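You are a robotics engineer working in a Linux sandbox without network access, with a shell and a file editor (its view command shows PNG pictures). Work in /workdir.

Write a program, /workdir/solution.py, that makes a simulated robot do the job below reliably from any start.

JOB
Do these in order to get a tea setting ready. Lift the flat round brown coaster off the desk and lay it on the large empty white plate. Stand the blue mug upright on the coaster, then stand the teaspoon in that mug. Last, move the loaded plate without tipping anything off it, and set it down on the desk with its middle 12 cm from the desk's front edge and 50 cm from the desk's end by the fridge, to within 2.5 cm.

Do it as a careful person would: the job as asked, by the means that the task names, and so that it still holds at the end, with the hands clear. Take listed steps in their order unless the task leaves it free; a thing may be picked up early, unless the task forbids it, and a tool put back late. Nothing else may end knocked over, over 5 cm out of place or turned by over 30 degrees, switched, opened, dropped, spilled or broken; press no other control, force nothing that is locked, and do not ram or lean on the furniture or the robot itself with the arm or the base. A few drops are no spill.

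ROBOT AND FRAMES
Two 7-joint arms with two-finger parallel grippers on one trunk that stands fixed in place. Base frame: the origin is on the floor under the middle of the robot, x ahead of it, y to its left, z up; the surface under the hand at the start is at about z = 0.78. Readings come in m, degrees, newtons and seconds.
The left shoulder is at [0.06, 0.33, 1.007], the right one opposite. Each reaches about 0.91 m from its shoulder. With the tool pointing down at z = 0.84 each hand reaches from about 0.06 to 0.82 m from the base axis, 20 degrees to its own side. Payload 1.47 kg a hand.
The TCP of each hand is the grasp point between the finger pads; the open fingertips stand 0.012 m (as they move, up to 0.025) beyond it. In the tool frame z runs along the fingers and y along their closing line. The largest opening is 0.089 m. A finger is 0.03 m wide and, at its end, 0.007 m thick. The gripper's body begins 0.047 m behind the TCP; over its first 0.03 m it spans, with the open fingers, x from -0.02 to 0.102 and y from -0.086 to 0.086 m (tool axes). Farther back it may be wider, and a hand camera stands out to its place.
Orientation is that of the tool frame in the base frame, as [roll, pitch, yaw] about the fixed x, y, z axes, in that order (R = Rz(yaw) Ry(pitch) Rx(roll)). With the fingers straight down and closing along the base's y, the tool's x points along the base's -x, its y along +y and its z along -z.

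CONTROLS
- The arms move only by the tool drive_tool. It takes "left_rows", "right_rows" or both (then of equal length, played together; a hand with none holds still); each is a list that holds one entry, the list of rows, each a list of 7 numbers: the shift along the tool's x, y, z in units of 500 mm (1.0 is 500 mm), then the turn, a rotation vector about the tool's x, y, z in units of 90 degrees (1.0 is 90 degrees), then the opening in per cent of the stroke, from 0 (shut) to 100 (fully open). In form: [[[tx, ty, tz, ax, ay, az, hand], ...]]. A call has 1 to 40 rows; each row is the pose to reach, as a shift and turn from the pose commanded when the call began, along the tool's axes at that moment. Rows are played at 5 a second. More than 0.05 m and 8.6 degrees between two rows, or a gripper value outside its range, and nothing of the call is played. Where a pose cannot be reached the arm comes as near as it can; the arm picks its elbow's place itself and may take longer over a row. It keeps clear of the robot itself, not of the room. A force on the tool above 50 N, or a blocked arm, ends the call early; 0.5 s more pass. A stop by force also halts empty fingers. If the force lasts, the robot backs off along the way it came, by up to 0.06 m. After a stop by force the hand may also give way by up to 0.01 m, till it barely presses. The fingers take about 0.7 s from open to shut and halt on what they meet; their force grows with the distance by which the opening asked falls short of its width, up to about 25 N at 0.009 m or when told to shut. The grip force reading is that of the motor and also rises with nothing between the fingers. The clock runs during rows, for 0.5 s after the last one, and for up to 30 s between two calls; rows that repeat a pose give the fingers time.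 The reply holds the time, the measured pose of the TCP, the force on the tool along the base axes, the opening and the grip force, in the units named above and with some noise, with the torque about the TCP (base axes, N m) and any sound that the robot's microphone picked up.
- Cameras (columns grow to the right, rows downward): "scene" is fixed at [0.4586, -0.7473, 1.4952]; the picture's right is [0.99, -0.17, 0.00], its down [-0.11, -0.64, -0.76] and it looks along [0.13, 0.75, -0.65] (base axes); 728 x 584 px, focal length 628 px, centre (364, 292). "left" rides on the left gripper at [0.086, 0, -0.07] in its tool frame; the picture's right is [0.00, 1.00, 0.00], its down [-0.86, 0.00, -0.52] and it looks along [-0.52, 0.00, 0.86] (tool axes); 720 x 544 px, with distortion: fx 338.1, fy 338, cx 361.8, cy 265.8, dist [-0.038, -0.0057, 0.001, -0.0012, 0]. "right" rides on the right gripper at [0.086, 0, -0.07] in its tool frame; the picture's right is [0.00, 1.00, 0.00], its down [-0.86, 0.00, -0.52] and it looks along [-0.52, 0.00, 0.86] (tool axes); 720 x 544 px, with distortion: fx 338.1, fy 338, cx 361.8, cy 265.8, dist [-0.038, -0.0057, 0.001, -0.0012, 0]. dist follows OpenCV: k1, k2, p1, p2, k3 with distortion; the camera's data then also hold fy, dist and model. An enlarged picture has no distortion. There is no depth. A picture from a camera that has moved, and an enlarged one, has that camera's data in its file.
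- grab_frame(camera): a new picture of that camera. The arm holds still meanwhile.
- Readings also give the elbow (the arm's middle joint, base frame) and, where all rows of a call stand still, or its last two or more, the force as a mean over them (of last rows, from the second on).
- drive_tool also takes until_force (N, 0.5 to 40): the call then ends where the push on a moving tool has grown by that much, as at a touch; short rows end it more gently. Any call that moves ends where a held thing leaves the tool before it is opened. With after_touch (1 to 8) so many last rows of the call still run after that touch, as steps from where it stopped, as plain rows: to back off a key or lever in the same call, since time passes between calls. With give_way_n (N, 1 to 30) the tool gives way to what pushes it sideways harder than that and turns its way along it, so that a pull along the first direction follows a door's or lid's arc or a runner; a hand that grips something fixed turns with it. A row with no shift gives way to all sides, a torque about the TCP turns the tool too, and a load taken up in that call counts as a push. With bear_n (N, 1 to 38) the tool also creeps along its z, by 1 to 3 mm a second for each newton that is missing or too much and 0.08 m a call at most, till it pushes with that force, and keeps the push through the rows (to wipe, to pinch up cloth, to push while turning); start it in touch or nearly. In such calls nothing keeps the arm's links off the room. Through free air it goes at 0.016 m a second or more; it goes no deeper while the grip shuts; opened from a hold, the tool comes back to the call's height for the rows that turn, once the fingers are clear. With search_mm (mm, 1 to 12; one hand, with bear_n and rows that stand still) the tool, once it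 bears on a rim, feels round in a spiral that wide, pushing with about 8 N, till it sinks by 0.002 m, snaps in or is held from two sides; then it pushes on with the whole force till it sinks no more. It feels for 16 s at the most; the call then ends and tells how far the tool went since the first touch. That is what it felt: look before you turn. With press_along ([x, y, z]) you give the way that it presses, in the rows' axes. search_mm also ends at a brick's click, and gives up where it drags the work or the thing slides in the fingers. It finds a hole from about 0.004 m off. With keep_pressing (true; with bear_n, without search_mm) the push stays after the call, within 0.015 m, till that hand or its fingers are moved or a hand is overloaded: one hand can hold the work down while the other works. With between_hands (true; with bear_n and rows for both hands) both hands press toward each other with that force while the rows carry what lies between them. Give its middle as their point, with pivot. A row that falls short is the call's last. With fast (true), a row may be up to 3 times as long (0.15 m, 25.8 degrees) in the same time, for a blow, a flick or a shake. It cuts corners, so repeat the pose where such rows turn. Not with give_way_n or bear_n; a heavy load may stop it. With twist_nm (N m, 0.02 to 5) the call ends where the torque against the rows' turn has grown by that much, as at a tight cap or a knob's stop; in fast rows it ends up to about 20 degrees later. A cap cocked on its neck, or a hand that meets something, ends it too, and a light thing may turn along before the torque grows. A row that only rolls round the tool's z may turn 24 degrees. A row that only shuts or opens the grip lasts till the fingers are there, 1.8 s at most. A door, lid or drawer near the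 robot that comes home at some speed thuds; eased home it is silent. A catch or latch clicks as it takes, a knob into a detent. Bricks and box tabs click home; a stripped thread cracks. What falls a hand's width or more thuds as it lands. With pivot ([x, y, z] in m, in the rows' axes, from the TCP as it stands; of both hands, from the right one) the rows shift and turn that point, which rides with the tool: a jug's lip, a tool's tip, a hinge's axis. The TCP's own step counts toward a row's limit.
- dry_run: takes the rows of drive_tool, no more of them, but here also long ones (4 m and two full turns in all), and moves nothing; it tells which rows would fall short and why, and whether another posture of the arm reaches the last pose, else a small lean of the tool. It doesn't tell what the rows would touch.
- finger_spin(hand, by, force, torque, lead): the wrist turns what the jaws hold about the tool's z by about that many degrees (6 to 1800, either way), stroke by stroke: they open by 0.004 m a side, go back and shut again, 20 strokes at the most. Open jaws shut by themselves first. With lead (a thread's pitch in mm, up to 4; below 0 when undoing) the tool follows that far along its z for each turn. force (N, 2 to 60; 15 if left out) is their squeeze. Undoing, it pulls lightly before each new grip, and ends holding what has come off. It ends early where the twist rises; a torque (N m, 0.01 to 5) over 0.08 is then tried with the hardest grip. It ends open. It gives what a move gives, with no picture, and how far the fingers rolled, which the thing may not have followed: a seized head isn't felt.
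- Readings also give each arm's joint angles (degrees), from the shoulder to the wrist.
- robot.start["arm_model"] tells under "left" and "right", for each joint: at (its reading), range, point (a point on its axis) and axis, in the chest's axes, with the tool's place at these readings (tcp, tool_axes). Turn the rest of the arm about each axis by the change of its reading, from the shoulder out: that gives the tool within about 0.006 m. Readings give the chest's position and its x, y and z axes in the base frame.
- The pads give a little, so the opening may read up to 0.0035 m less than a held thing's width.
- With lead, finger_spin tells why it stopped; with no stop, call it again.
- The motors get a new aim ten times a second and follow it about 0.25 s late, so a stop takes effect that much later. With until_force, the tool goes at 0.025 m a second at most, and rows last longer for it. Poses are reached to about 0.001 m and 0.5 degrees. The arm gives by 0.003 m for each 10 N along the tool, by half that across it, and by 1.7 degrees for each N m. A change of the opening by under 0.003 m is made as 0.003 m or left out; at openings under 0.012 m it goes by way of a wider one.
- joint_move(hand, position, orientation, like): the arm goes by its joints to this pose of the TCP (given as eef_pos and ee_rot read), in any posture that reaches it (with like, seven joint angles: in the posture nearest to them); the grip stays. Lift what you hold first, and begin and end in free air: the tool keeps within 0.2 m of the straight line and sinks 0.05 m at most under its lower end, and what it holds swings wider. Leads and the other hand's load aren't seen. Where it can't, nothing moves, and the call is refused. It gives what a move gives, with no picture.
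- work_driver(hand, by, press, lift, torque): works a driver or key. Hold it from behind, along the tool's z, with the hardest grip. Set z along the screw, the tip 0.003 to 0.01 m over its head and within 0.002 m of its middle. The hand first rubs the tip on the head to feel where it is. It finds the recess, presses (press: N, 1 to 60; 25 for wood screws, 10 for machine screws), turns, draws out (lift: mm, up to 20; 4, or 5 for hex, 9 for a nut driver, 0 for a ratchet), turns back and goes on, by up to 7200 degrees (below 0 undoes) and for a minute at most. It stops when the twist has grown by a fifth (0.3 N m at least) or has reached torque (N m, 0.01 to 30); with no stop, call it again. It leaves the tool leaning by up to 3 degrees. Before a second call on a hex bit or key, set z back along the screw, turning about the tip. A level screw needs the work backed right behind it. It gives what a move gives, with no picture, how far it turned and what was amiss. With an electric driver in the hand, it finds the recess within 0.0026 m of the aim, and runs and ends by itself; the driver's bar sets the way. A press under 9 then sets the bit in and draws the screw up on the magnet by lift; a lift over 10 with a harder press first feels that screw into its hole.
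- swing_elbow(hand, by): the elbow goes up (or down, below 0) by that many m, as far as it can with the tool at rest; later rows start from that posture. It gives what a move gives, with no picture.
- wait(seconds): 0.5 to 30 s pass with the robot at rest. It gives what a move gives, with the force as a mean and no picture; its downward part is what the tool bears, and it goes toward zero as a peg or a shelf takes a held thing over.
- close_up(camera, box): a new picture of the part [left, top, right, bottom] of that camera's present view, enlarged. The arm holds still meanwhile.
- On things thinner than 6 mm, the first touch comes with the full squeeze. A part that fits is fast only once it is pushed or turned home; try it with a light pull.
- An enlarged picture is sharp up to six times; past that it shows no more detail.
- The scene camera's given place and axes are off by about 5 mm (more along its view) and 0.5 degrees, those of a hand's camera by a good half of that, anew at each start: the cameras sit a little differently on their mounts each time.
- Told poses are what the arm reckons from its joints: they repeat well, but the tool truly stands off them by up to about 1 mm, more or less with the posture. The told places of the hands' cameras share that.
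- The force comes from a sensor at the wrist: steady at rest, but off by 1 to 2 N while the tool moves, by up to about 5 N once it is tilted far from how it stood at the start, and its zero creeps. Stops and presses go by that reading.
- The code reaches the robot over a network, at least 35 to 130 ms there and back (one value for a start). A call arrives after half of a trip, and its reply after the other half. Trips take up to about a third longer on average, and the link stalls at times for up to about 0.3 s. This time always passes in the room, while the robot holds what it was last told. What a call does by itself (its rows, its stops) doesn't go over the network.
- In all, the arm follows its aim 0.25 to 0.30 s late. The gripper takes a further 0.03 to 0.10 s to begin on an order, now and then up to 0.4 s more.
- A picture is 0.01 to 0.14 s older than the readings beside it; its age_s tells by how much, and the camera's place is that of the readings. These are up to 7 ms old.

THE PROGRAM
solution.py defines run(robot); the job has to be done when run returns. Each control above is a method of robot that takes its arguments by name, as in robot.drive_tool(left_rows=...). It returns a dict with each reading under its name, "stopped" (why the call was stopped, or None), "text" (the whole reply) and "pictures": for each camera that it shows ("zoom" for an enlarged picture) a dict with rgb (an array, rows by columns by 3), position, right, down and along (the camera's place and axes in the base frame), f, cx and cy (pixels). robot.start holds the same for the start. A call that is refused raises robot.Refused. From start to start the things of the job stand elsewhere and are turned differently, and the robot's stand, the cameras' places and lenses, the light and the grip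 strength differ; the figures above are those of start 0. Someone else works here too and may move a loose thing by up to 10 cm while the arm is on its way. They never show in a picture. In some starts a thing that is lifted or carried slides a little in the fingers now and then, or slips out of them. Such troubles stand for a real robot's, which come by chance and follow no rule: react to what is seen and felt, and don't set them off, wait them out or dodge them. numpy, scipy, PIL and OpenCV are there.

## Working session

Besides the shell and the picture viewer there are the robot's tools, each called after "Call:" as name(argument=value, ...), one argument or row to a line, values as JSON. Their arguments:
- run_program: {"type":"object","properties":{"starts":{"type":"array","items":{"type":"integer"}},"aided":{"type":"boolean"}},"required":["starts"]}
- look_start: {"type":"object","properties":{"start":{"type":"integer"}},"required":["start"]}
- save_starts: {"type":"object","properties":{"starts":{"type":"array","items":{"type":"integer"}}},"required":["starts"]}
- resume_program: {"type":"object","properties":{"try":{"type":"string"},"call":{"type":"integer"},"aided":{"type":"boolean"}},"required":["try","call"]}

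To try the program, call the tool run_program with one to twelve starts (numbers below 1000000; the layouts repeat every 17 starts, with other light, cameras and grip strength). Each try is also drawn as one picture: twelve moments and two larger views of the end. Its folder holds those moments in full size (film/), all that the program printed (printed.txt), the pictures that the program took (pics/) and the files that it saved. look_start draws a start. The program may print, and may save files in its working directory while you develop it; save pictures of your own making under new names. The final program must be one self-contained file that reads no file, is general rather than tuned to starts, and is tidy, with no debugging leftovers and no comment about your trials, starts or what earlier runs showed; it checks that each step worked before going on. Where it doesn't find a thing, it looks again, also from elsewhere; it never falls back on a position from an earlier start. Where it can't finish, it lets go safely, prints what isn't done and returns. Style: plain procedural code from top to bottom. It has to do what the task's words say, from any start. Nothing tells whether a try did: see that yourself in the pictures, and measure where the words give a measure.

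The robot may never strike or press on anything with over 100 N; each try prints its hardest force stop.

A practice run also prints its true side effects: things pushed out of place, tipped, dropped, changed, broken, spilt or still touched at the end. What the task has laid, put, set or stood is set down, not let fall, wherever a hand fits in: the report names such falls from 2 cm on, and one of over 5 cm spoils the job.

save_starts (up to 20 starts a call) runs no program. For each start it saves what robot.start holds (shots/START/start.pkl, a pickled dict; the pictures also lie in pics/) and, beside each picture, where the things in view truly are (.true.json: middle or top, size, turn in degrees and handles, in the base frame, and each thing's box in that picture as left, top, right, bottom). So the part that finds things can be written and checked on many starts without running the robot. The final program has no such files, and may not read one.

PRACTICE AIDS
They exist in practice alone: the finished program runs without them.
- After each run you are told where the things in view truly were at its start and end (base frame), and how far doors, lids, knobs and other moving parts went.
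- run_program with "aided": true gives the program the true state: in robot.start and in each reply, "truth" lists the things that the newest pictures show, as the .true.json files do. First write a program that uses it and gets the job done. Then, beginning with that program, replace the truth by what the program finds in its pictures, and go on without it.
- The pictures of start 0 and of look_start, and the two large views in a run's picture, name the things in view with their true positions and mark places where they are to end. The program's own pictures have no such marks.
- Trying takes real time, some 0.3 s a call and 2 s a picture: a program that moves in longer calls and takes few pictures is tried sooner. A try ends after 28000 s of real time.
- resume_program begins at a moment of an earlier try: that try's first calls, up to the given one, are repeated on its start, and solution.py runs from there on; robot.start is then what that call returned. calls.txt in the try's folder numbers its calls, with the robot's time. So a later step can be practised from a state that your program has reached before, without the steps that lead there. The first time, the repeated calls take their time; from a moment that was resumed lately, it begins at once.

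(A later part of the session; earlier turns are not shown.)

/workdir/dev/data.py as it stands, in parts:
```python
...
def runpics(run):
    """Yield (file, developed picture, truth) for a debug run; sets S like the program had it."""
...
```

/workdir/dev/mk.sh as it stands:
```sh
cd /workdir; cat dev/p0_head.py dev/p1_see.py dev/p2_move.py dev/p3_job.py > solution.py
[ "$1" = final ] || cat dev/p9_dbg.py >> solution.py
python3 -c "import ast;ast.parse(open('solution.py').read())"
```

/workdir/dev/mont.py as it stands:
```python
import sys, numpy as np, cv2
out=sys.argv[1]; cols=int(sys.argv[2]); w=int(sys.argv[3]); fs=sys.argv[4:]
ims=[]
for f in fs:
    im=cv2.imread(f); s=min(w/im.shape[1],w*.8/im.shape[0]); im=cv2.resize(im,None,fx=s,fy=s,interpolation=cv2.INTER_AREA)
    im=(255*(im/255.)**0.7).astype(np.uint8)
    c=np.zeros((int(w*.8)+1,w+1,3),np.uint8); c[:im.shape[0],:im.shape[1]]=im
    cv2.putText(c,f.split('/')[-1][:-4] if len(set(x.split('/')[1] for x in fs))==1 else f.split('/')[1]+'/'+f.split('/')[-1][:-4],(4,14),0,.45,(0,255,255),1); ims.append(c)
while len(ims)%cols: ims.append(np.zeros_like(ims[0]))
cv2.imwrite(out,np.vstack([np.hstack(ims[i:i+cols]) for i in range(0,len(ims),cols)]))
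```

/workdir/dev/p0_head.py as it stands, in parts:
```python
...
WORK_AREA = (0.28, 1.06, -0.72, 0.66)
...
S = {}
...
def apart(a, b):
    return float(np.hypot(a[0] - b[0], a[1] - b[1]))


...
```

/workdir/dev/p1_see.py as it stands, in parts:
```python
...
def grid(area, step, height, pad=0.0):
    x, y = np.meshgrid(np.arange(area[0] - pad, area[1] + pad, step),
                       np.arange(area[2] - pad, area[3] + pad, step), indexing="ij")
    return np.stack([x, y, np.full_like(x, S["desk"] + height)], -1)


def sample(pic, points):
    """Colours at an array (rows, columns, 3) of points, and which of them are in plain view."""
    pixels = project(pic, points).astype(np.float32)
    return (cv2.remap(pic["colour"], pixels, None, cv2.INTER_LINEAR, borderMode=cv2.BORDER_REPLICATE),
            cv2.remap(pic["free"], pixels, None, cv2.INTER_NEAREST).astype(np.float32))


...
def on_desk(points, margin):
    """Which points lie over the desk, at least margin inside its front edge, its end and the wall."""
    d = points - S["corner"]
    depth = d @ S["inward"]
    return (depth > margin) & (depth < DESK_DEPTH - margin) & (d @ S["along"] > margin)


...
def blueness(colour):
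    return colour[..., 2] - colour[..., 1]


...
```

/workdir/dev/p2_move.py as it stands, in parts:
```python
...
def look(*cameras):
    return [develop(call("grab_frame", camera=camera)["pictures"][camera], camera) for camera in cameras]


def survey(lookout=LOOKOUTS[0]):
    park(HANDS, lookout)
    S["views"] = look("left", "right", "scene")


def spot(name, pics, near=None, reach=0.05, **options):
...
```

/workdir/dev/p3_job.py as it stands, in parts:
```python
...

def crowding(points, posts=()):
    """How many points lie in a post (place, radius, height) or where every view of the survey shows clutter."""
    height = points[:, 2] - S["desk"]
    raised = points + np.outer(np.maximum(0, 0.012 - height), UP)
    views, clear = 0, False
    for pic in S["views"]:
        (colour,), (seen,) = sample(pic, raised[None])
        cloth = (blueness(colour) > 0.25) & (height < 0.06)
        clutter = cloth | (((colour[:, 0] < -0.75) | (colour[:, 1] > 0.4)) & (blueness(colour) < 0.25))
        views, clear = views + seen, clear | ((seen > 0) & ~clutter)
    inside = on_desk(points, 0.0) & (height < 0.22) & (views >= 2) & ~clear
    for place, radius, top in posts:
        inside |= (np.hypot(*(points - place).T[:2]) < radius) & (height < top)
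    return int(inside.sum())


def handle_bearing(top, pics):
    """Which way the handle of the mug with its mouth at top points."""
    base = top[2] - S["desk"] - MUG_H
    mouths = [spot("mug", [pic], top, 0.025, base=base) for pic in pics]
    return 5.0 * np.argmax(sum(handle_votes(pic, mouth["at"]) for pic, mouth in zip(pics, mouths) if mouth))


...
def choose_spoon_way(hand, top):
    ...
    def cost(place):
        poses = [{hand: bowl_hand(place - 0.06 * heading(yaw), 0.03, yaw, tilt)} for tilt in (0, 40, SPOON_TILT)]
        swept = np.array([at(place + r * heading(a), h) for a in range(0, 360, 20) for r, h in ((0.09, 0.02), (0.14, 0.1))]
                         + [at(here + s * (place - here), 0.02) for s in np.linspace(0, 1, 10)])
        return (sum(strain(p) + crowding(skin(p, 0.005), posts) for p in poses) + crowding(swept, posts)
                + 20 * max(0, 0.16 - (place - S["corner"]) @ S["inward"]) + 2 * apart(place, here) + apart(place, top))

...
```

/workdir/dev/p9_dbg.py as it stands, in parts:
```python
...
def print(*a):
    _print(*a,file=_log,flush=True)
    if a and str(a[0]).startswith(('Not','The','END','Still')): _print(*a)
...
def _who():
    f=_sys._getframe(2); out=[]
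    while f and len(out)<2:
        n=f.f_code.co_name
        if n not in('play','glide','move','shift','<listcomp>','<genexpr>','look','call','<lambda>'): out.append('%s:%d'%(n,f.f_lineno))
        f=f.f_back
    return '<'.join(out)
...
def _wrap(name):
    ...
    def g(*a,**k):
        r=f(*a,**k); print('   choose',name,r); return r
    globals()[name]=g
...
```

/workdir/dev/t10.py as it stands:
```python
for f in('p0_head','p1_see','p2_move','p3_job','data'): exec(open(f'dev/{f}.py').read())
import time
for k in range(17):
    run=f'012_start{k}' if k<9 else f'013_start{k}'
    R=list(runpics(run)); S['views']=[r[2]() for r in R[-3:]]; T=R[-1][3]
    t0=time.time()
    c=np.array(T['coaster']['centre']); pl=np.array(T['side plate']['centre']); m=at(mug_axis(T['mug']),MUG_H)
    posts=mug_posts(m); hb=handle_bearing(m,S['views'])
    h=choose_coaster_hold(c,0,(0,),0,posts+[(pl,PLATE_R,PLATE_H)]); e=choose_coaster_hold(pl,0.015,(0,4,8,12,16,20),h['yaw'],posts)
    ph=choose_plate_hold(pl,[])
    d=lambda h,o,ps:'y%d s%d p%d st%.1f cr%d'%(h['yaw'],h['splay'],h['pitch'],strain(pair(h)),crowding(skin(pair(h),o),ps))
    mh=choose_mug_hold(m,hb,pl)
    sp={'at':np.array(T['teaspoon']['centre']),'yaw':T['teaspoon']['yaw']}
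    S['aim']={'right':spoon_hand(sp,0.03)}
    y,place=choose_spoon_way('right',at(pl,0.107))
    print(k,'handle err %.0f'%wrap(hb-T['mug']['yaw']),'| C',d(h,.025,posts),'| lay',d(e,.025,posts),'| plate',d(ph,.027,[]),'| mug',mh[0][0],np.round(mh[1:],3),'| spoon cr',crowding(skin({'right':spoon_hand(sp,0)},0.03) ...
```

View /workdir/dev/m.png

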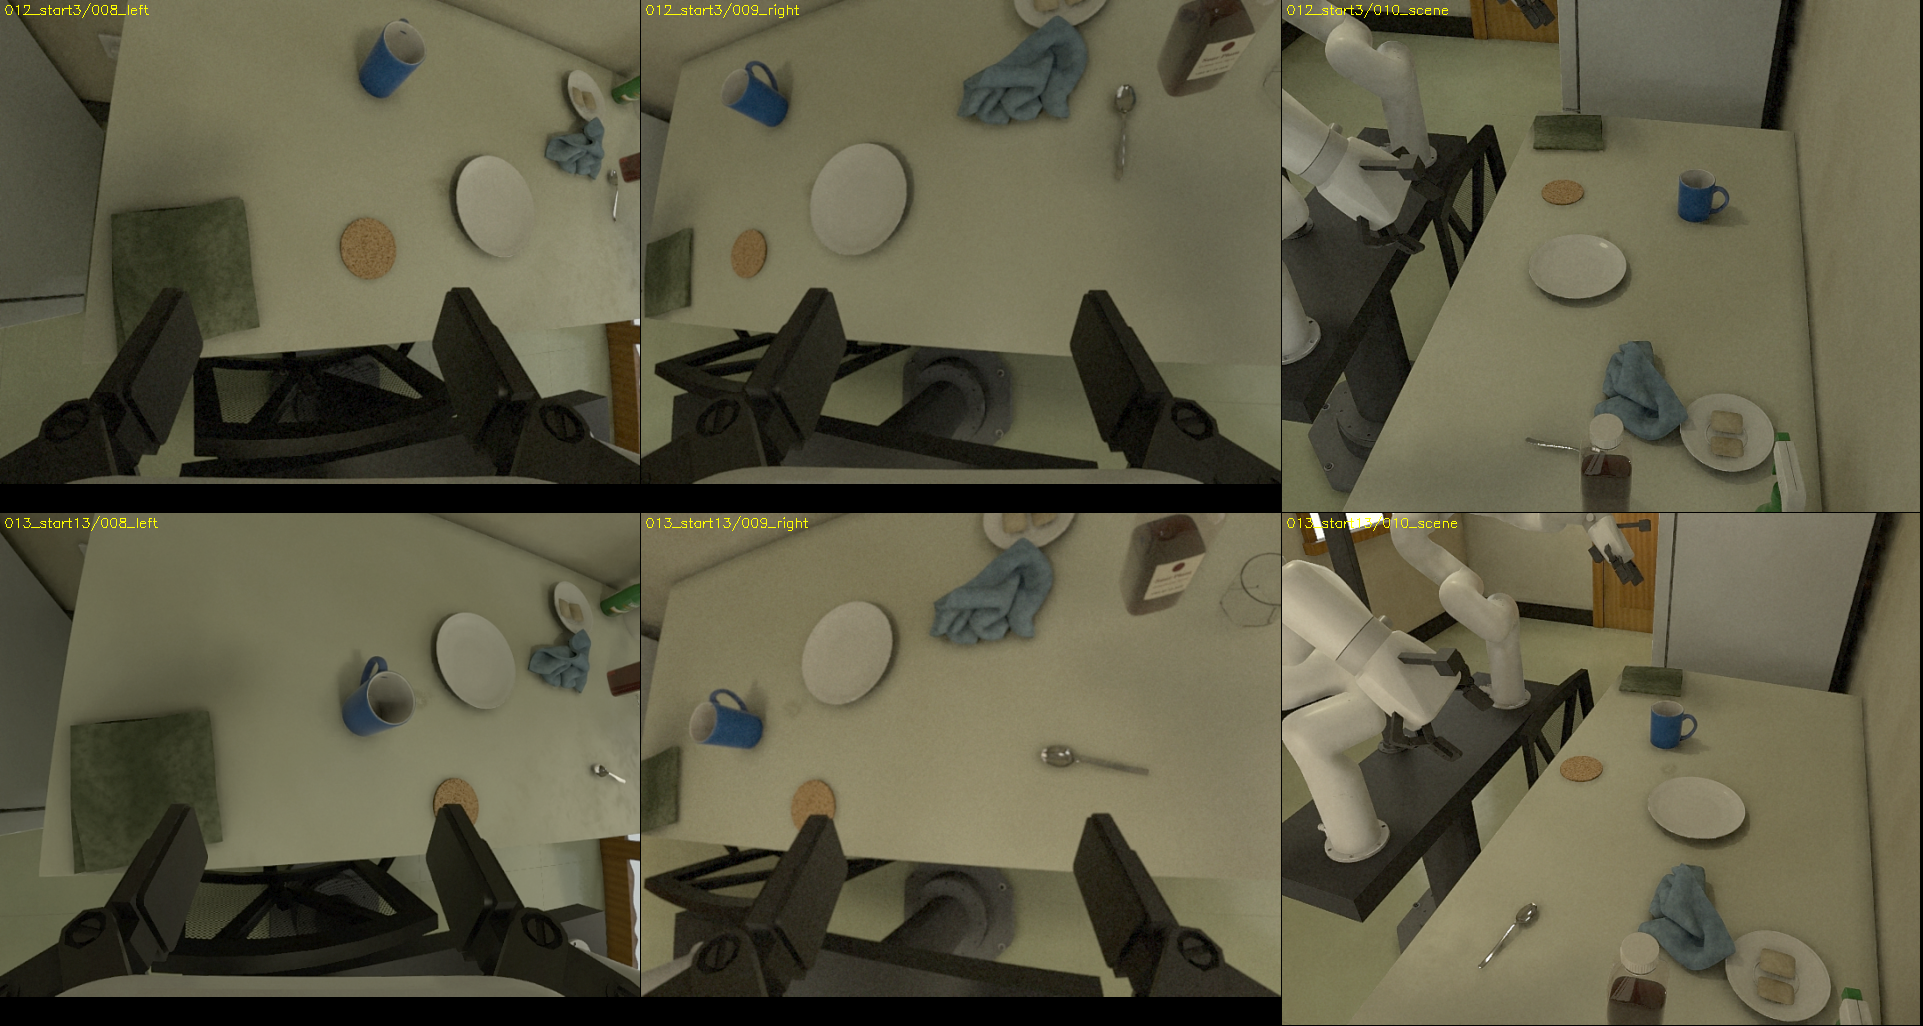

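```bash
cd /workdir; python3 - <<'E'
import re
s=open('dev/p3_job.py').read()
a=s.index('def crowding'); b=s.index('def handle_bearing')
s=s[:a]+'''def crowding(points, posts=()):
    """How many points lie in the clutter or in a post (place, radius, height)."""
    height = points[:, 2] - S["desk"]
    cells = np.rint((points[:, :2] - WORK_AREA[::2]) / 0.01).astype(int).clip(0, np.array(S["clutter"].shape) - 1)
    inside = np.maximum(height, 0) < S["clutter"][tuple(cells.T)]
    for place, radius, top in posts:
        inside |= (np.hypot(*(points - place).T[:2]) < radius) & (height < top)
    return int(inside.sum())


'''+s[b:]
s=s.replace("2 * apart(place, here) + apart(place, top))","apart(place, here) + 2 * apart(place, top))")
open('dev/p3_job.py','w').write(s)
s=open('dev/p1_see.py').read()
s+='''

def map_clutter(pics):
    """Heights, cell by cell, of what all pictures agree on: blue things, dark flat things and dark brown bottles."""
    def agreed(test, height):
        points = grid(WORK_AREA, 0.01, height)
        colour, seen = map(np.array, zip(*(sample(pic, points) for pic in pics)))
        return (test(colour) | (seen == 0)).all(0) & (seen.sum(0) >= 2) & on_desk(points, 0.02)

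    def widened(mask, cells):
        solid = cv2.erode(mask.astype(np.uint8), np.ones((2, 2), np.uint8))
        return cv2.dilate(solid, cv2.getStructuringElement(cv2.MORPH_ELLIPSE, (2 * cells + 1,) * 2))

    layers = [agreed(lambda c: blueness(c) > 0.25, h) * (h + 0.005) for h in np.arange(0.005, 0.06, 0.01)]
    dark = agreed(lambda c: (c[..., 0] < -0.45) & (c[..., 1] < 0.05), 0.003)
    brown = np.any([agreed(lambda c: (c[..., 0] < -0.35) & (c[..., 1] > 0.08), h) for h in (0.005, 0.02, 0.035)], 0)
    return np.max([*layers, 0.012 * widened(dark, 1), 0.22 * widened(brown, 2)], 0)
'''
open('dev/p1_see.py','w').write(s)
s=open('dev/p2_move.py').read()
s=s.replace('''    S["views"] = look("left", "right", "scene")
''','''    S["views"] = look("left", "right", "scene")
    S["clutter"] = map_clutter(S["views"])
''')
open('dev/p2_move.py','w').write(s)
E
cat > dev/t11.py <<'E'
for f in('p0_head','p1_see','p2_move','p3_job','data'): exec(open(f'dev/{f}.py').read())
ims=[]
for k in range(17):
    run=f'012_start{k}' if k<9 else f'013_start{k}'
    R=list(runpics(run)); S['views']=[r[2]() for r in R[-3:]]; T=R[-1][3]
    H=map_clutter(S['views'])
    im=cv2.applyColorMap((np.sqrt(H/0.22)*255).astype(np.uint8),cv2.COLORMAP_JET)[::-1,::-1]
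    im=cv2.resize(im,None,fx=3,fy=3,interpolation=cv2.INTER_NEAREST); cv2.putText(im,str(k),(5,20),0,.7,(255,255,255),2); im[-1]=255; im[:,-1]=255; ims.append(im)
ims.append(ims[0]*0)
cv2.imwrite('dev/m.png',np.vstack([np.hstack(ims[i:i+3]) for i in range(0,18,3)]))
E
python3 dev/t11.py; sed -i "s/T=R\[-1\]\[3\]/T=R[-1][3]; S['clutter']=map_clutter(S['views'])/" dev/t10.py; python3 dev/t10.py
```

```text
0 handle err 0 | C y0 s0 p0 st0.0 cr0 | lay y0 s0 p0 st0.0 cr0 | plate y0 s0 p0 st0.0 cr0 | mug l [ 2.972 60.     1.     0.   ] | spoon cr 0 80 [ 0.54 -0.26] 0.6s
1 handle err 1 | C y-20 s0 p0 st0.0 cr0 | lay y-20 s0 p0 st0.0 cr0 | plate y0 s0 p0 st0.0 cr0 | mug l [-21.013  20.      1.      0.   ] | spoon cr 0 90 [ 0.51 -0.2 ] 0.6s
2 handle err 1 | C y0 s0 p0 st0.0 cr0 | lay y0 s0 p0 st0.0 cr0 | plate y0 s0 p0 st0.0 cr0 | mug l [-1.316 50.    -1.     0.   ] | spoon cr 0 88 [ 0.51 -0.23] 0.6s
3 handle err -2 | C y0 s0 p0 st0.0 cr0 | lay y0 s0 p0 st0.0 cr0 | plate y0 s0 p0 st0.0 cr0 | mug l [-12.825  20.      1.      0.   ] | spoon cr 0 75 [ 0.54 -0.32] 0.6s
4 handle err -1 | C y0 s0 p0 st0.0 cr0 | lay y0 s0 p0 st0.0 cr0 | plate y0 s0 p0 st0.0 cr0 | mug l [-9.776 20.     1.     0.   ] | spoon cr 0 83 [ 0.51 -0.35] 0.6s
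5 handle err -2 | C y0 s0 p0 st0.0 cr0 | lay y0 s0 p0 st0.0 cr0 | plate y-5 s0 p0 st0.0 cr0 | mug l [-9.821 20.     1.     0.   ] | spoon cr 0 76 [ 0.51 -0.32] 0.6s
6 handle err 3 | C y0 s0 p0 st0.0 cr0 | lay y0 s0 p0 st0.0 cr0 | plate y-5 s0 p0 st0.0 cr0 | mug l [-9.501 20.    -1.     0.   ] | spoon cr 0 79 [ 0.6  -0.26] 0.6s
7 handle err 0 | C y-5 s0 p0 st0.0 cr0 | lay y0 s0 p16 st0.2 cr0 | plate y-20 s30 p0 st0.0 cr0 | mug l [-26.266  60.     -1.      0.   ] | spoon cr 0 73 [ 0.6  -0.14] 0.6s
8 handle err -3 | C y0 s0 p0 st0.0 cr0 | lay y0 s0 p0 st0.0 cr0 | plate y0 s0 p0 st0.0 cr0 | mug l [-4.208 60.     1.     0.   ] | spoon cr 0 78 [ 0.54 -0.26] 0.6s
9 handle err 2 | C y-25 s0 p0 st0.1 cr0 | lay y-25 s0 p0 st0.0 cr0 | plate y0 s0 p0 st0.0 cr0 | mug l [-16.635  20.     -1.      0.   ] | spoon cr 0 81 [ 0.51 -0.29] 0.6s
10 handle err 2 | C y0 s0 p0 st0.0 cr0 | lay y0 s0 p0 st0.0 cr0 | plate y0 s0 p0 st0.0 cr0 | mug l [-17.366  35.      1.      0.   ] | spoon cr 0 80 [ 0.51 -0.32] 0.6s
11 handle err -2 | C y0 s0 p0 st0.0 cr0 | lay y0 s0 p0 st0.0 cr0 | plate y-5 s0 p0 st0.0 cr0 | mug l [ 2.901 20.     1.     0.   ] | spoon cr 0 86 [ 0.63 -0.14] 0.6s
12 handle err 1 | C y0 s0 p0 st0.0 cr0 | lay y0 s0 p0 st0.4 cr0 | plate y-25 s30 p0 st0.0 cr0 | mug l [-5.534 35.     1.     0.   ] | spoon cr 0 73 [ 0.51 -0.08] 0.6s
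13 handle err 0 | C y0 s0 p0 st0.0 cr0 | lay y0 s0 p0 st0.0 cr0 | plate y-5 s5 p0 st0.0 cr1 | mug l [-14.56  20.    -1.     0.  ] | spoon cr 0 74 [ 0.57 -0.26] 0.6s
14 handle err -2 | C y0 s0 p0 st0.0 cr0 | lay y0 s0 p0 st0.0 cr0 | plate y0 s0 p0 st0.0 cr0 | mug l [-10.394  60.      1.      0.   ] | spoon cr 0 77 [ 0.51 -0.32] 0.6s
15 handle err 1 | C y0 s0 p0 st0.0 cr0 | lay y0 s0 p0 st0.0 cr0 | plate y0 s0 p0 st0.0 cr0 | mug r [22.057 50.    -1.     0.   ] | spoon cr 0 69 [ 0.51 -0.41] 0.6s
16 handle err 0 | C y0 s0 p0 st0.0 cr0 | lay y0 s0 p0 st0.0 cr0 | plate y0 s0 p0 st0.0 cr0 | mug l [-24.594  20.     -1.      0.   ] | spoon cr 0 83 [ 0.57 -0.26] 0.6s
```

View /workdir/dev/m.png

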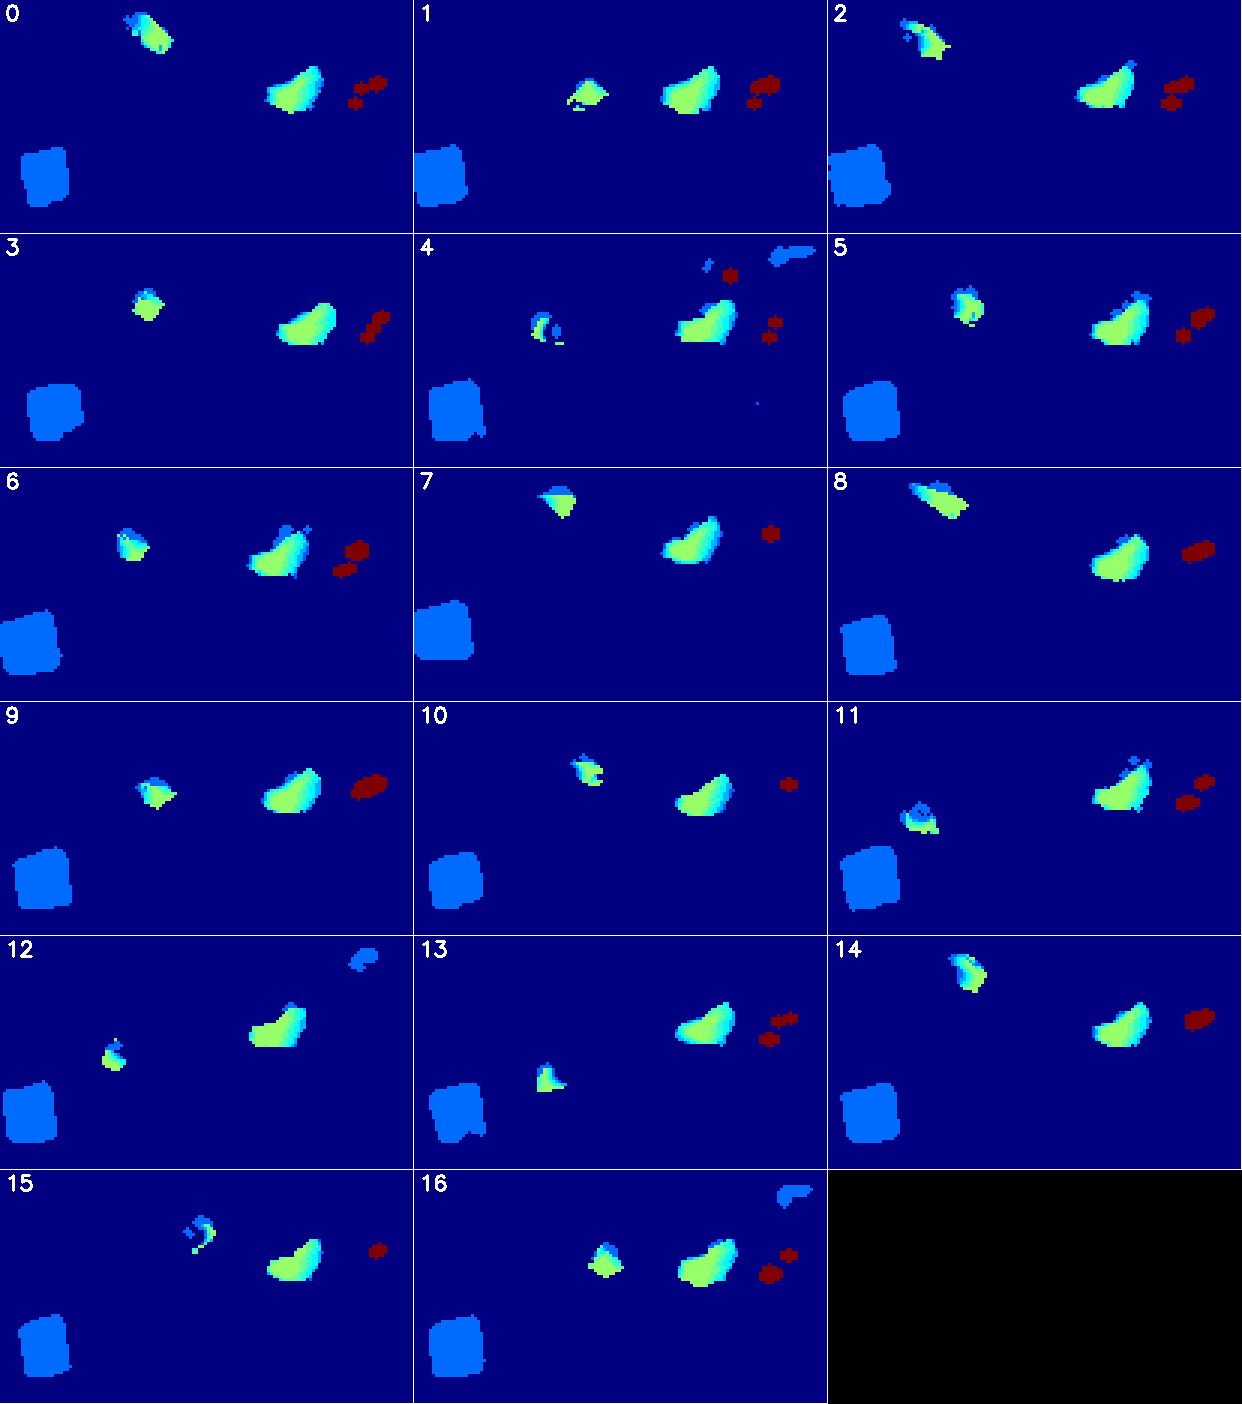

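```bash
cd /workdir; python3 - <<'E'
s=open('dev/p9_dbg.py').read()
s=s.replace("print('   choose',name,r); return r","print('   choose',name,{k:np.round(v,3).tolist() for k,v in r.items()} if isinstance(r,dict) else r); return r")
s=s.replace("('play','glide','move','shift',","('play','glide','move','shift','steer','creep',")
open('dev/p9_dbg.py','w').write(s)
E
sh dev/mk.sh
```

```text
(no output)
```

Call:
run_program(
  starts=[1],
  aided=true,
)

```text
start 1: the program ran to its end; ended at 147 s after 117 calls; force stops 0; side effects: none; picture: runs/014_start1/film.png
truly, at the start (base frame, m): coaster middle [0.547, 0.369, 0.783], turned -44.0 degrees; side plate middle [0.526, 0.059, 0.79], turned -170.0 degrees; mug middle [0.727, 0.079, 0.827], turned 144.0 degrees; teaspoon middle [0.489, -0.272, 0.787], turned -42.0 degrees; desk top fridge end top [0.69, 0.26, 0.78], turned -90.0 degrees; green rag middle [0.453, 0.559, 0.787], its own corners [[0.347, 0.631, 0.783], [0.349, 0.616, 0.79], [0.526, 0.65, 0.79], [0.525, 0.653, 0.783]], 53% lying open
truly, at the end (base frame, m): coaster middle [0.523, 0.06, 0.789], turned -45.0 degrees; side plate middle [0.526, 0.059, 0.79], turned -170.0 degrees; mug middle [0.727, 0.079, 0.827], turned 144.0 degrees; teaspoon middle [0.489, -0.272, 0.787], turned -42.0 degrees; desk top fridge end top [0.69, 0.26, 0.78], turned -90.0 degrees; lid middle [0.73, -0.5, 0.978], turned -82.0 degrees; wide desk drawer middle [0.552, 0.274, 0.67], slid to 0.0 (shut 0.0, open 0.34); plum drink bottle middle [0.73, -0.5, 0.881], turned -82.0 degrees; blue rag middle [0.743, -0.271, 0.804], its own corners [[0.734, -0.234, 0.783], [0.684, -0.336, 0.783], [0.815, -0.315, 0.786], [0.717, -0.163, 0.783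]], 31% lying open
truly, parts that move: wide desk drawer slides from 0 (shut) to 340 (open) mm: 0 at the start, 0 to 0 on the way, 0 at the end; chair seat turns from 0 (shut) to 360 (open) degrees: 0 at the start, 0 to 0 on the way, 0 at the end; top desk drawer slides from 0 (shut) to 340 (open) mm: 0 at the start, 0 to 0 on the way, 0 at the end
Not done: the mug would not go onto the coaster
END calls 117 t 147.1
```

```bash
cd /workdir; head -120 runs/014_start1/log.txt | cut -c1-230
```

```text
#1 t4 swing:528<travel:544 l p[0.4205 0.3604 1.1196] F[0.2 0.0 0.2] o0.0889 q[-5 -42 -1 136 2 61 -6] 
#2 t5 travel:545<park:560 l p[0.4205 0.3603 1.1197] F[0.1 -0.1 0.2] o0.0889 q[-5 -42 -1 136 2 61 -6] 
   goal [0.4650 0.1710] yaw -0.0 err [5 1]
#4 t8 swing:528<travel:544 r p[0.4200 -0.3798 1.1198] F[0.0 0.3 -0.4] o0.0889 q[-18 -49 -2 147 32 52 -27] 
#5 t10 swing:528<travel:544 l p[0.4196 0.3799 1.1202] F[-0.2 -0.2 0.3] o0.0889 q[-20 -49 -1 147 33 53 -28] 
#6 t11 travel:545<park:560 l p[0.4197 0.3800 1.1201] F[0.0 -0.2 0.3] o0.0889 q[-20 -49 -1 147 33 53 -28] r p[0.4201 -0.3798 1.1199] F[0.1 0.3 -0.4] o0.0889 q[-18 -49 -2 147 32 52 -27] 
   see plate search:596<lay_coaster:782 lrs #9 [0.530 0.061] 0.84 err [4 2]
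   see plate search:598<lay_coaster:782 lrs #9 [0.529 0.061] 0.79 err [3 2]
   see coaster search:596<lay_coaster:782 lrs #9 [0.550 0.370] 1.00 err [3 1]
   see coaster search:598<lay_coaster:782 lrs #9 [0.550 0.369] 1.00 err [3 0]
   see mug search:596<lay_coaster:785 lrs #9 [0.744 0.069] 0.57 err [2 1]
   see mug search:598<lay_coaster:785 lrs #9 [0.744 0.069] 0.55 err [2 1]
   see mug handle_bearing:654<mug_posts:660 l #7 [0.745 0.070] 0.56 err [2 2]
   see mug handle_bearing:654<mug_posts:660 r #8 [0.745 0.066] 0.64 err [2 -2]
   see mug handle_bearing:654<mug_posts:660 s #9 [0.751 0.088] 0.64 err [8 20]
   choose choose_coaster_hold {'place': [0.55, 0.369, 0.78], 'height': 0.0, 'radius': 0.066, 'lean': 28.0, 'opening': 0.025, 'yaw': -20, 'splay': 0.0, 'pitch': 0, 'left': 0.0, 'right': 0.0}
#10 t15 swing:528<travel:544 l p[0.5730 0.4316 1.0303] F[-0.1 0.1 0.0] o0.0889 q[-21 24 -0 75 21 99 -41] 
#11 t18 swing:528<travel:544 r p[0.5266 0.3063 1.0297] F[-1.0 -0.5 -0.2] o0.0889 q[51 54 1 36 9 63 69] 
#12 t20 travel:545<settle_pair:700 l p[0.5728 0.4315 0.9329] F[-0.1 0.4 -0.2] o0.0247 q[-20 26 -0 88 21 85 -46] r p[0.5270 0.3065 0.9323] F[-0.7 -1.0 0.1] o0.0247 q[51 51 2 57 10 45 66] 
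   see coaster settle_pair:704<lay_coaster:787 lr #14 [0.548 0.368] 1.00 err [1 -1]
#15 t25 settle_pair:707<lay_coaster:787 l p[0.5707 0.4308 0.8526] F[-0.1 0.4 0.1] o0.0247 q[-20 31 -0 95 22 75 -50] r p[0.5255 0.3054 0.8528] F[-0.5 -0.9 0.0] o0.0247 q[51 55 3 63 11 36 64] 
   see coaster settle_pair:704<lay_coaster:787 lr #17 [0.550 0.367] 1.00 err [3 -2]
#18 t28 settle_pair:707<lay_coaster:787 l p[0.5732 0.4301 0.8239] F[0.0 0.2 0.0] o0.0247 q[-20 33 0 95 22 72 -51] r p[0.5276 0.3049 0.8238] F[-0.7 -0.8 0.1] o0.0247 q[50 58 3 63 11 33 63] 
#19 t30 feel_down:502<settle_pair:710 l p[0.5733 0.4302 0.8109] F[-0.1 0.2 0.6] o0.0247 q[-20 35 0 96 22 70 -51] STOP stopped in row 7 (left hand): the force on the tool changed by as much as was asked; the commanded pose now li
#20 t32 feel_down:502<settle_pair:710 r p[0.5278 0.3048 0.8106] F[-0.4 -1.1 0.8] o0.0247 q[50 59 3 63 11 32 63] STOP stopped in row 7 (right hand): the force on the tool changed by as much as was asked; the commanded pose now l
   see coaster settle_pair:714<lay_coaster:787 lr #22 [0.550 0.367] 1.00 err [3 -2]
#23 t34 carry_coaster:747<lay_coaster:788 l p[0.5671 0.4138 0.8117] F[1.7 3.7 -0.1] o0.0255 q[-19 32 1 99 23 68 -50] r p[0.5340 0.3222 0.8107] F[-3.1 -4.9 1.6] o0.0255 q[51 65 2 52 10 37 65] 
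#24 t36 carry_coaster:747<lay_coaster:788 l p[0.5673 0.4142 0.8122] F[2.7 5.8 0.0] o0.0258 q[-19 32 1 100 23 68 -50] r p[0.5348 0.3230 0.8107] F[-3.8 -6.7 1.8] o0.0258 q[51 66 2 51 10 38 65] 
      T coaster [0.547, 0.37, 0.817] -44.0 tilt 2 [0.812, 0.822]
#25 t38 carry_coaster:754<lay_coaster:788 l p[0.5671 0.4141 0.8468] F[2.7 5.6 0.1] o0.0258 q[-19 29 1 98 22 72 -49] r p[0.5347 0.3227 0.8432] F[-3.4 -6.1 -0.2] o0.0258 q[51 63 2 50 10 41 66] 
   choose choose_coaster_hold {'place': [0.529, 0.061, 0.78], 'height': 0.015, 'radius': 0.066, 'lean': 28.0, 'opening': 0.025, 'yaw': -20, 'splay': 0.0, 'pitch': 0, 'left': 0.0, 'right': 0.0}
      T coaster [0.527, 0.063, 0.817] -45.0 tilt 1 [0.812, 0.821]
#26 t43 carry_coaster:764<lay_coaster:788 l p[0.5470 0.1066 0.8461] F[1.9 4.6 0.2] o0.0258 q[3 24 13 110 29 53 -23] r p[0.5138 0.0157 0.8432] F[-3.1 -5.1 0.0] o0.0258 q[16 19 21 124 32 18 25] 
   see plate carry_coaster:766<lay_coaster:788 lr #28 [0.526 0.057] 0.84 err [0 -2]
   choose choose_coaster_hold {'place': [0.526, 0.057, 0.78], 'height': 0.015, 'radius': 0.066, 'lean': 28.0, 'opening': 0.025, 'yaw': -20, 'splay': 0.0, 'pitch': 0, 'left': 0.0, 'right': 0.0}
      T coaster [0.524, 0.059, 0.817] -45.0 tilt 1 [0.812, 0.822]
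#29 t45 carry_coaster:764<lay_coaster:788 l p[0.5445 0.1030 0.8466] F[2.1 4.6 0.1] o0.0258 q[4 23 13 111 29 52 -23] r p[0.5104 0.0125 0.8436] F[-2.6 -5.0 -0.3] o0.0258 q[15 19 21 125 33 18 24] 
   see plate carry_coaster:766<lay_coaster:788 lr #31 [0.527 0.057] 0.84 err [1 -2]
      T coaster [0.524, 0.06, 0.79] -44.0 tilt 1 [0.786, 0.795]
#32 t48 part_hands:775<lay_coaster:789 l p[0.5438 0.1040 0.8194] F[1.1 2.4 0.2] o0.0251 q[4 26 13 112 29 49 -24] r p[0.5108 0.0125 0.8170] F[-1.7 -3.0 0.0] o0.0255 q[15 22 22 125 34 14 22] STOP stopped in row 12 (right hand): the 
#33 t50 part_hands:776<lay_coaster:789 l p[0.5476 0.1139 0.8223] F[-0.2 0.2 0.2] o0.0247 q[3 26 13 111 29 50 -25] r p[0.5070 0.0030 0.8218] F[-0.7 -0.8 0.1] o0.0247 q[12 21 24 127 36 14 19] 
#34 t52 rise:521<travel:538 l p[0.5474 0.1139 1.0305] F[0.2 0.3 -0.1] o0.0247 q[1 12 13 95 26 77 -13] r p[0.5070 0.0022 1.0295] F[0.0 -0.7 0.0] o0.0247 q[12 -0 19 115 25 45 37] 
#35 t55 swing:528<travel:544 r p[0.4196 -0.3803 1.1202] F[0.4 0.9 -0.5] o0.0247 q[-19 -50 -2 147 33 52 -27] 
#36 t57 swing:528<travel:544 l p[0.4198 0.3807 1.1198] F[0.1 0.0 0.5] o0.0247 q[-20 -50 -1 147 34 52 -28] 
#37 t58 travel:545<park:560 l p[0.4198 0.3801 1.1200] F[0.1 -0.3 0.4] o0.0889 q[-20 -50 -1 147 33 52 -28] r p[0.4200 -0.3799 1.1201] F[0.0 0.6 -0.8] o0.0889 q[-19 -50 -2 147 33 52 -27] 
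   see plate search:596<lay_coaster:782 lrs #40 [0.530 0.061] 0.84 err [4 2]
   see plate search:598<lay_coaster:782 lrs #40 [0.529 0.061] 0.80 err [3 2]
   see coaster search:596<lay_coaster:782 lrs #40 [0.526 0.060] 1.00 err [2 0]
   see coaster search:598<lay_coaster:782 lrs #40 [0.527 0.059] 1.00 err [3 -1]
   see plate search:596<stand_mug:905 lrs #43 [0.530 0.060] 0.84 err [4 1]
   see plate search:598<stand_mug:905 lrs #43 [0.529 0.060] 0.80 err [3 1]
   see mug search:596<find_standing_mug:896 lrs #43 [0.744 0.069] 0.57 err [2 1]
   see mug search:598<find_standing_mug:896 lrs #43 [0.744 0.069] 0.55 err [2 1]
   see coaster stand_mug:907<run:1093 lrs #43 [0.526 0.060] 0.99 err [2 0]
   see mug handle_bearing:654<stand_mug:911 l #41 [0.745 0.068] 0.55 err [2 -0]
   see mug handle_bearing:654<stand_mug:911 r #42 [0.743 0.067] 0.64 err [1 -1]
   see mug handle_bearing:654<stand_mug:911 s #43 [0.751 0.087] 0.63 err [8 19]
   choose choose_mug_hold ('left', -20.913050482457685, 20, 1, 0.0)
   choose choose_mug_hold ('left', -20.913050482457685, 20, 1, 0.0)
#44 t64 swing:528<travel:544 l p[0.6351 0.1109 1.0306] F[-0.1 -0.1 0.3] o0.0889 q[18 3 3 124 -1 8 1] 
#45 t66 travel:545<take_mug:841 l p[0.6353 0.1101 0.9826] F[0.2 -0.2 -0.1] o0.0361 q[19 8 2 127 -3 0 3] 
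   see mug take_mug:845<stand_mug:913 l #46 NONE
#47 t67 grip:492<let_go:892 l p[0.6353 0.1100 0.9827] F[0.1 -0.2 0.3] o0.0361 q[19 8 2 127 -3 0 3] 
#48 t69 rise:521<travel:538 l p[0.6348 0.1105 1.0295] F[0.0 -0.1 0.3] o0.0361 q[18 3 3 124 -1 8 1] 
#49 t70 swing:528<travel:544 l p[0.4199 0.3807 1.1204] F[0.1 0.1 0.2] o0.0361 q[-20 -49 -1 147 34 52 -28] 
#50 t72 travel:545<park:560 l p[0.4206 0.3803 1.1203] F[0.0 -0.3 0.4] o0.0889 q[-20 -49 -1 147 34 52 -28] 
   see plate search:596<stand_mug:905 lrs #53 [0.530 0.061] 0.84 err [4 2]
   see plate search:598<stand_mug:905 lrs #53 [0.529 0.060] 0.80 err [3 1]
   see mug search:596<find_standing_mug:896 lrs #53 [0.744 0.069] 0.56 err [2 1]
   see mug search:598<find_standing_mug:896 lrs #53 [0.744 0.069] 0.55 err [1 1]
   see coaster stand_mug:907<run:1093 lrs #53 [0.525 0.061] 1.00 err [1 1]
   see mug handle_bearing:654<stand_mug:911 l #51 [0.744 0.070] 0.55 err [2 2]
   see mug handle_bearing:654<stand_mug:911 r #52 [0.743 0.066] 0.64 err [1 -2]
   see mug handle_bearing:654<stand_mug:911 s #53 [0.751 0.088] 0.63 err [9 20]
   choose choose_mug_hold ('left', -20.88092575650237, 20, 1, 0.0)
   choose choose_mug_hold ('left', -20.88092575650237, 20, 1, 0.0)
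#54 t76 swing:528<travel:544 l p[0.6346 0.1099 1.0298] F[-0.2 -0.4 0.7] o0.0889 q[16 3 5 124 -2 8 2] 
#55 t77 travel:545<take_mug:841 l p[0.6342 0.1102 0.9823] F[0.1 -0.5 0.3] o0.0361 q[17 7 4 128 -5 0 4] 
   see mug take_mug:845<stand_mug:913 l #56 NONE
#57 t78 grip:492<let_go:892 l p[0.6343 0.1103 0.9828] F[0.3 -0.3 0.2] o0.0361 q[17 7 4 128 -5 0 4] 
#58 t80 rise:521<travel:538 l p[0.6344 0.1103 1.0300] F[0.1 -0.2 0.1] o0.0361 q[15 3 6 124 -2 8 1] 
#59 t82 swing:528<travel:544 l p[0.4195 0.3802 1.1199] F[0.2 -0.4 0.1] o0.0361 q[-20 -49 -1 147 33 53 -28] 
#60 t83 travel:545<park:560 l p[0.4194 0.3802 1.1201] F[0.2 -0.4 0.1] o0.0889 q[-20 -49 -1 147 33 52 -28] 
   see plate search:596<stand_mug:905 lrs #63 [0.530 0.060] 0.84 err [4 1]
   see plate search:598<stand_mug:905 lrs #63 [0.529 0.060] 0.79 err [3 1]
   see mug search:596<find_standing_mug:896 lrs #63 [0.744 0.069] 0.56 err [2 1]
   see mug search:598<find_standing_mug:896 lrs #63 [0.745 0.069] 0.55 err [2 1]
   see coaster stand_mug:907<run:1093 lrs #63 [0.525 0.060] 0.99 err [1 0]
   see mug handle_bearing:654<stand_mug:911 l #61 [0.744 0.069] 0.55 err [2 1]
   see mug handle_bearing:654<stand_mug:911 r #62 [0.744 0.067] 0.64 err [2 -1]
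   see mug handle_bearing:654<stand_mug:911 s #63 [0.751 0.087] 0.65 err [9 19]
   choose choose_mug_hold ('left', -20.89377529429713, 20, 1, 0.0)
   choose choose_mug_hold ('left', -20.89377529429713, 20, 1, 0.0)
#64 t87 swing:528<travel:544 l p[0.6349 0.1113 1.0301] F[0.0 -0.4 0.2] o0.0889 q[17 3 4 124 -0 8 0] 
#65 t89 travel:545<take_mug:841 l p[0.6357 0.1108 0.9833] F[0.0 0.0 0.4] o0.0365 q[18 8 3 127 -2 -0 2] 
   see mug take_mug:845<stand_mug:913 l #66 NONE
#67 t91 grip:492<let_go:892 l p[0.6356 0.1105 0.9833] F[0.0 -0.2 0.3] o0.0365 q[18 8 3 127 -2 -0 2] 
#68 t92 rise:521<travel:538 l p[0.6355 0.1103 1.0305] F[0.1 -0.1 -0.1] o0.0365 q[17 3 4 124 -0 8 1] 
#69 t94 swing:528<travel:544 l p[0.4197 0.3807 1.1199] F[-0.1 0.0 0.5] o0.0365 q[-20 -49 -1 147 33 52 -28] 
#70 t95 travel:545<park:560 l p[0.4203 0.3802 1.1199] F[0.1 -0.3 0.3] o0.0889 q[-20 -49 -1 147 34 52 -28] 
   see plate search:596<stand_mug:905 lrs #73 [0.530 0.060] 0.84 err [4 1]
   see plate search:598<stand_mug:905 lrs #73 [0.529 0.060] 0.80 err [3 1]
   see mug search:596<find_standing_mug:896 lrs #73 [0.744 0.068] 0.58 err [2 1]
   see mug search:598<find_standing_mug:896 lrs #73 [0.744 0.068] 0.56 err [2 1]
   see coaster stand_mug:907<run:1093 lrs #73 [0.525 0.060] 1.00 err [1 0]
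   see mug handle_bearing:654<stand_mug:911 l #71 [0.745 0.068] 0.56 err [2 -0]
   see mug handle_bearing:654<stand_mug:911 r #72 [0.743 0.066] 0.65 err [1 -1]
   see mug handle_bearing:654<stand_mug:911 s #73 [0.752 0.087] 0.64 err [9 19]
   choose choose_mug_hold ('left', -20.922257455320146, 20, 1, 0.0)
   choose choose_mug_hold ('left', -20.922257455320146, 20, 1, 0.0)
#74 t99 swing:528<travel:544 l p[0.6355 0.1101 1.0300] F[0.0 -0.5 0.4] o0.0889 q[17 3 4 124 -0 8 1] 
#75 t100 travel:545<take_mug:841 l p[0.6351 0.1101 0.9826] F[0.1 -0.3 0.5] o0.0361 q[18 8 2 128 -3 0 3] 
   see mug take_mug:845<stand_mug:913 l #76 NONE
#77 t102 grip:492<let_go:892 l p[0.6351 0.1101 0.9830] F[0.0 -0.3 0.5] o0.0361 q[18 8 2 128 -3 0 3] 
#78 t103 rise:521<travel:538 l p[0.6349 0.1102 1.0305] F[0.2 -0.4 0.4] o0.0361 q[17 3 4 124 -1 8 1] 
#79 t105 swing:528<travel:544 l p[0.4202 0.3806 1.1204] F[0.2 -0.2 0.4] o0.0361 q[-20 -49 -1 147 33 52 -28] 
#80 t106 travel:545<park:560 l p[0.4204 0.3805 1.1205] F[0.2 -0.5 0.6] o0.0889 q[-20 -49 -1 147 33 52 -28] 
   see plate search:596<stand_mug:905 lrs #83 [0.530 0.060] 0.84 err [4 1]
   see plate search:598<stand_mug:905 lrs #83 [0.529 0.060] 0.79 err [3 1]
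   see mug search:596<find_standing_mug:896 lrs #83 [0.744 0.069] 0.57 err [2 1]
```

```bash
cd /workdir; ls runs/014_start1/pics | grep png | head -30 | tr '\n' ' '; python3 dev/mont.py dev/m.png 2 720 runs/014_start1/pics/046_left.png runs/014_start1/pics/043_scene.png
```

```text
000_left.png 000_right.png 000_scene.png 003_left.png 008_left.png 009_right.png 010_scene.png 015_left.png 016_right.png 019_left.png 020_right.png 025_left.png 026_right.png 033_left.png 034_right.png 036_left.png 037_right.png 046_left.png 047_right.png 048_scene.png 049_left.png 050_right.png 051_scene.png 055_left.png 061_left.png 062_right.png 063_scene.png 066_left.png 072_left.png 073_right.png [ WARN:0@0.039] global loadsave.cpp:275 findDecoder imread_('runs/014_start1/pics/043_scene.png'): can't open/read file: check file path/integrity
Traceback (most recent call last):
  File "/workdir/dev/mont.py", line 5, in <module>
    im=cv2.imread(f); s=min(w/im.shape[1],w*.8/im.shape[0]); im=cv2.resize(im,None,fx=s,fy=s,interpolation=cv2.INTER_AREA)
                              ^^^^^^^^
AttributeError: 'NoneType' object has no attribute 'shape'
```

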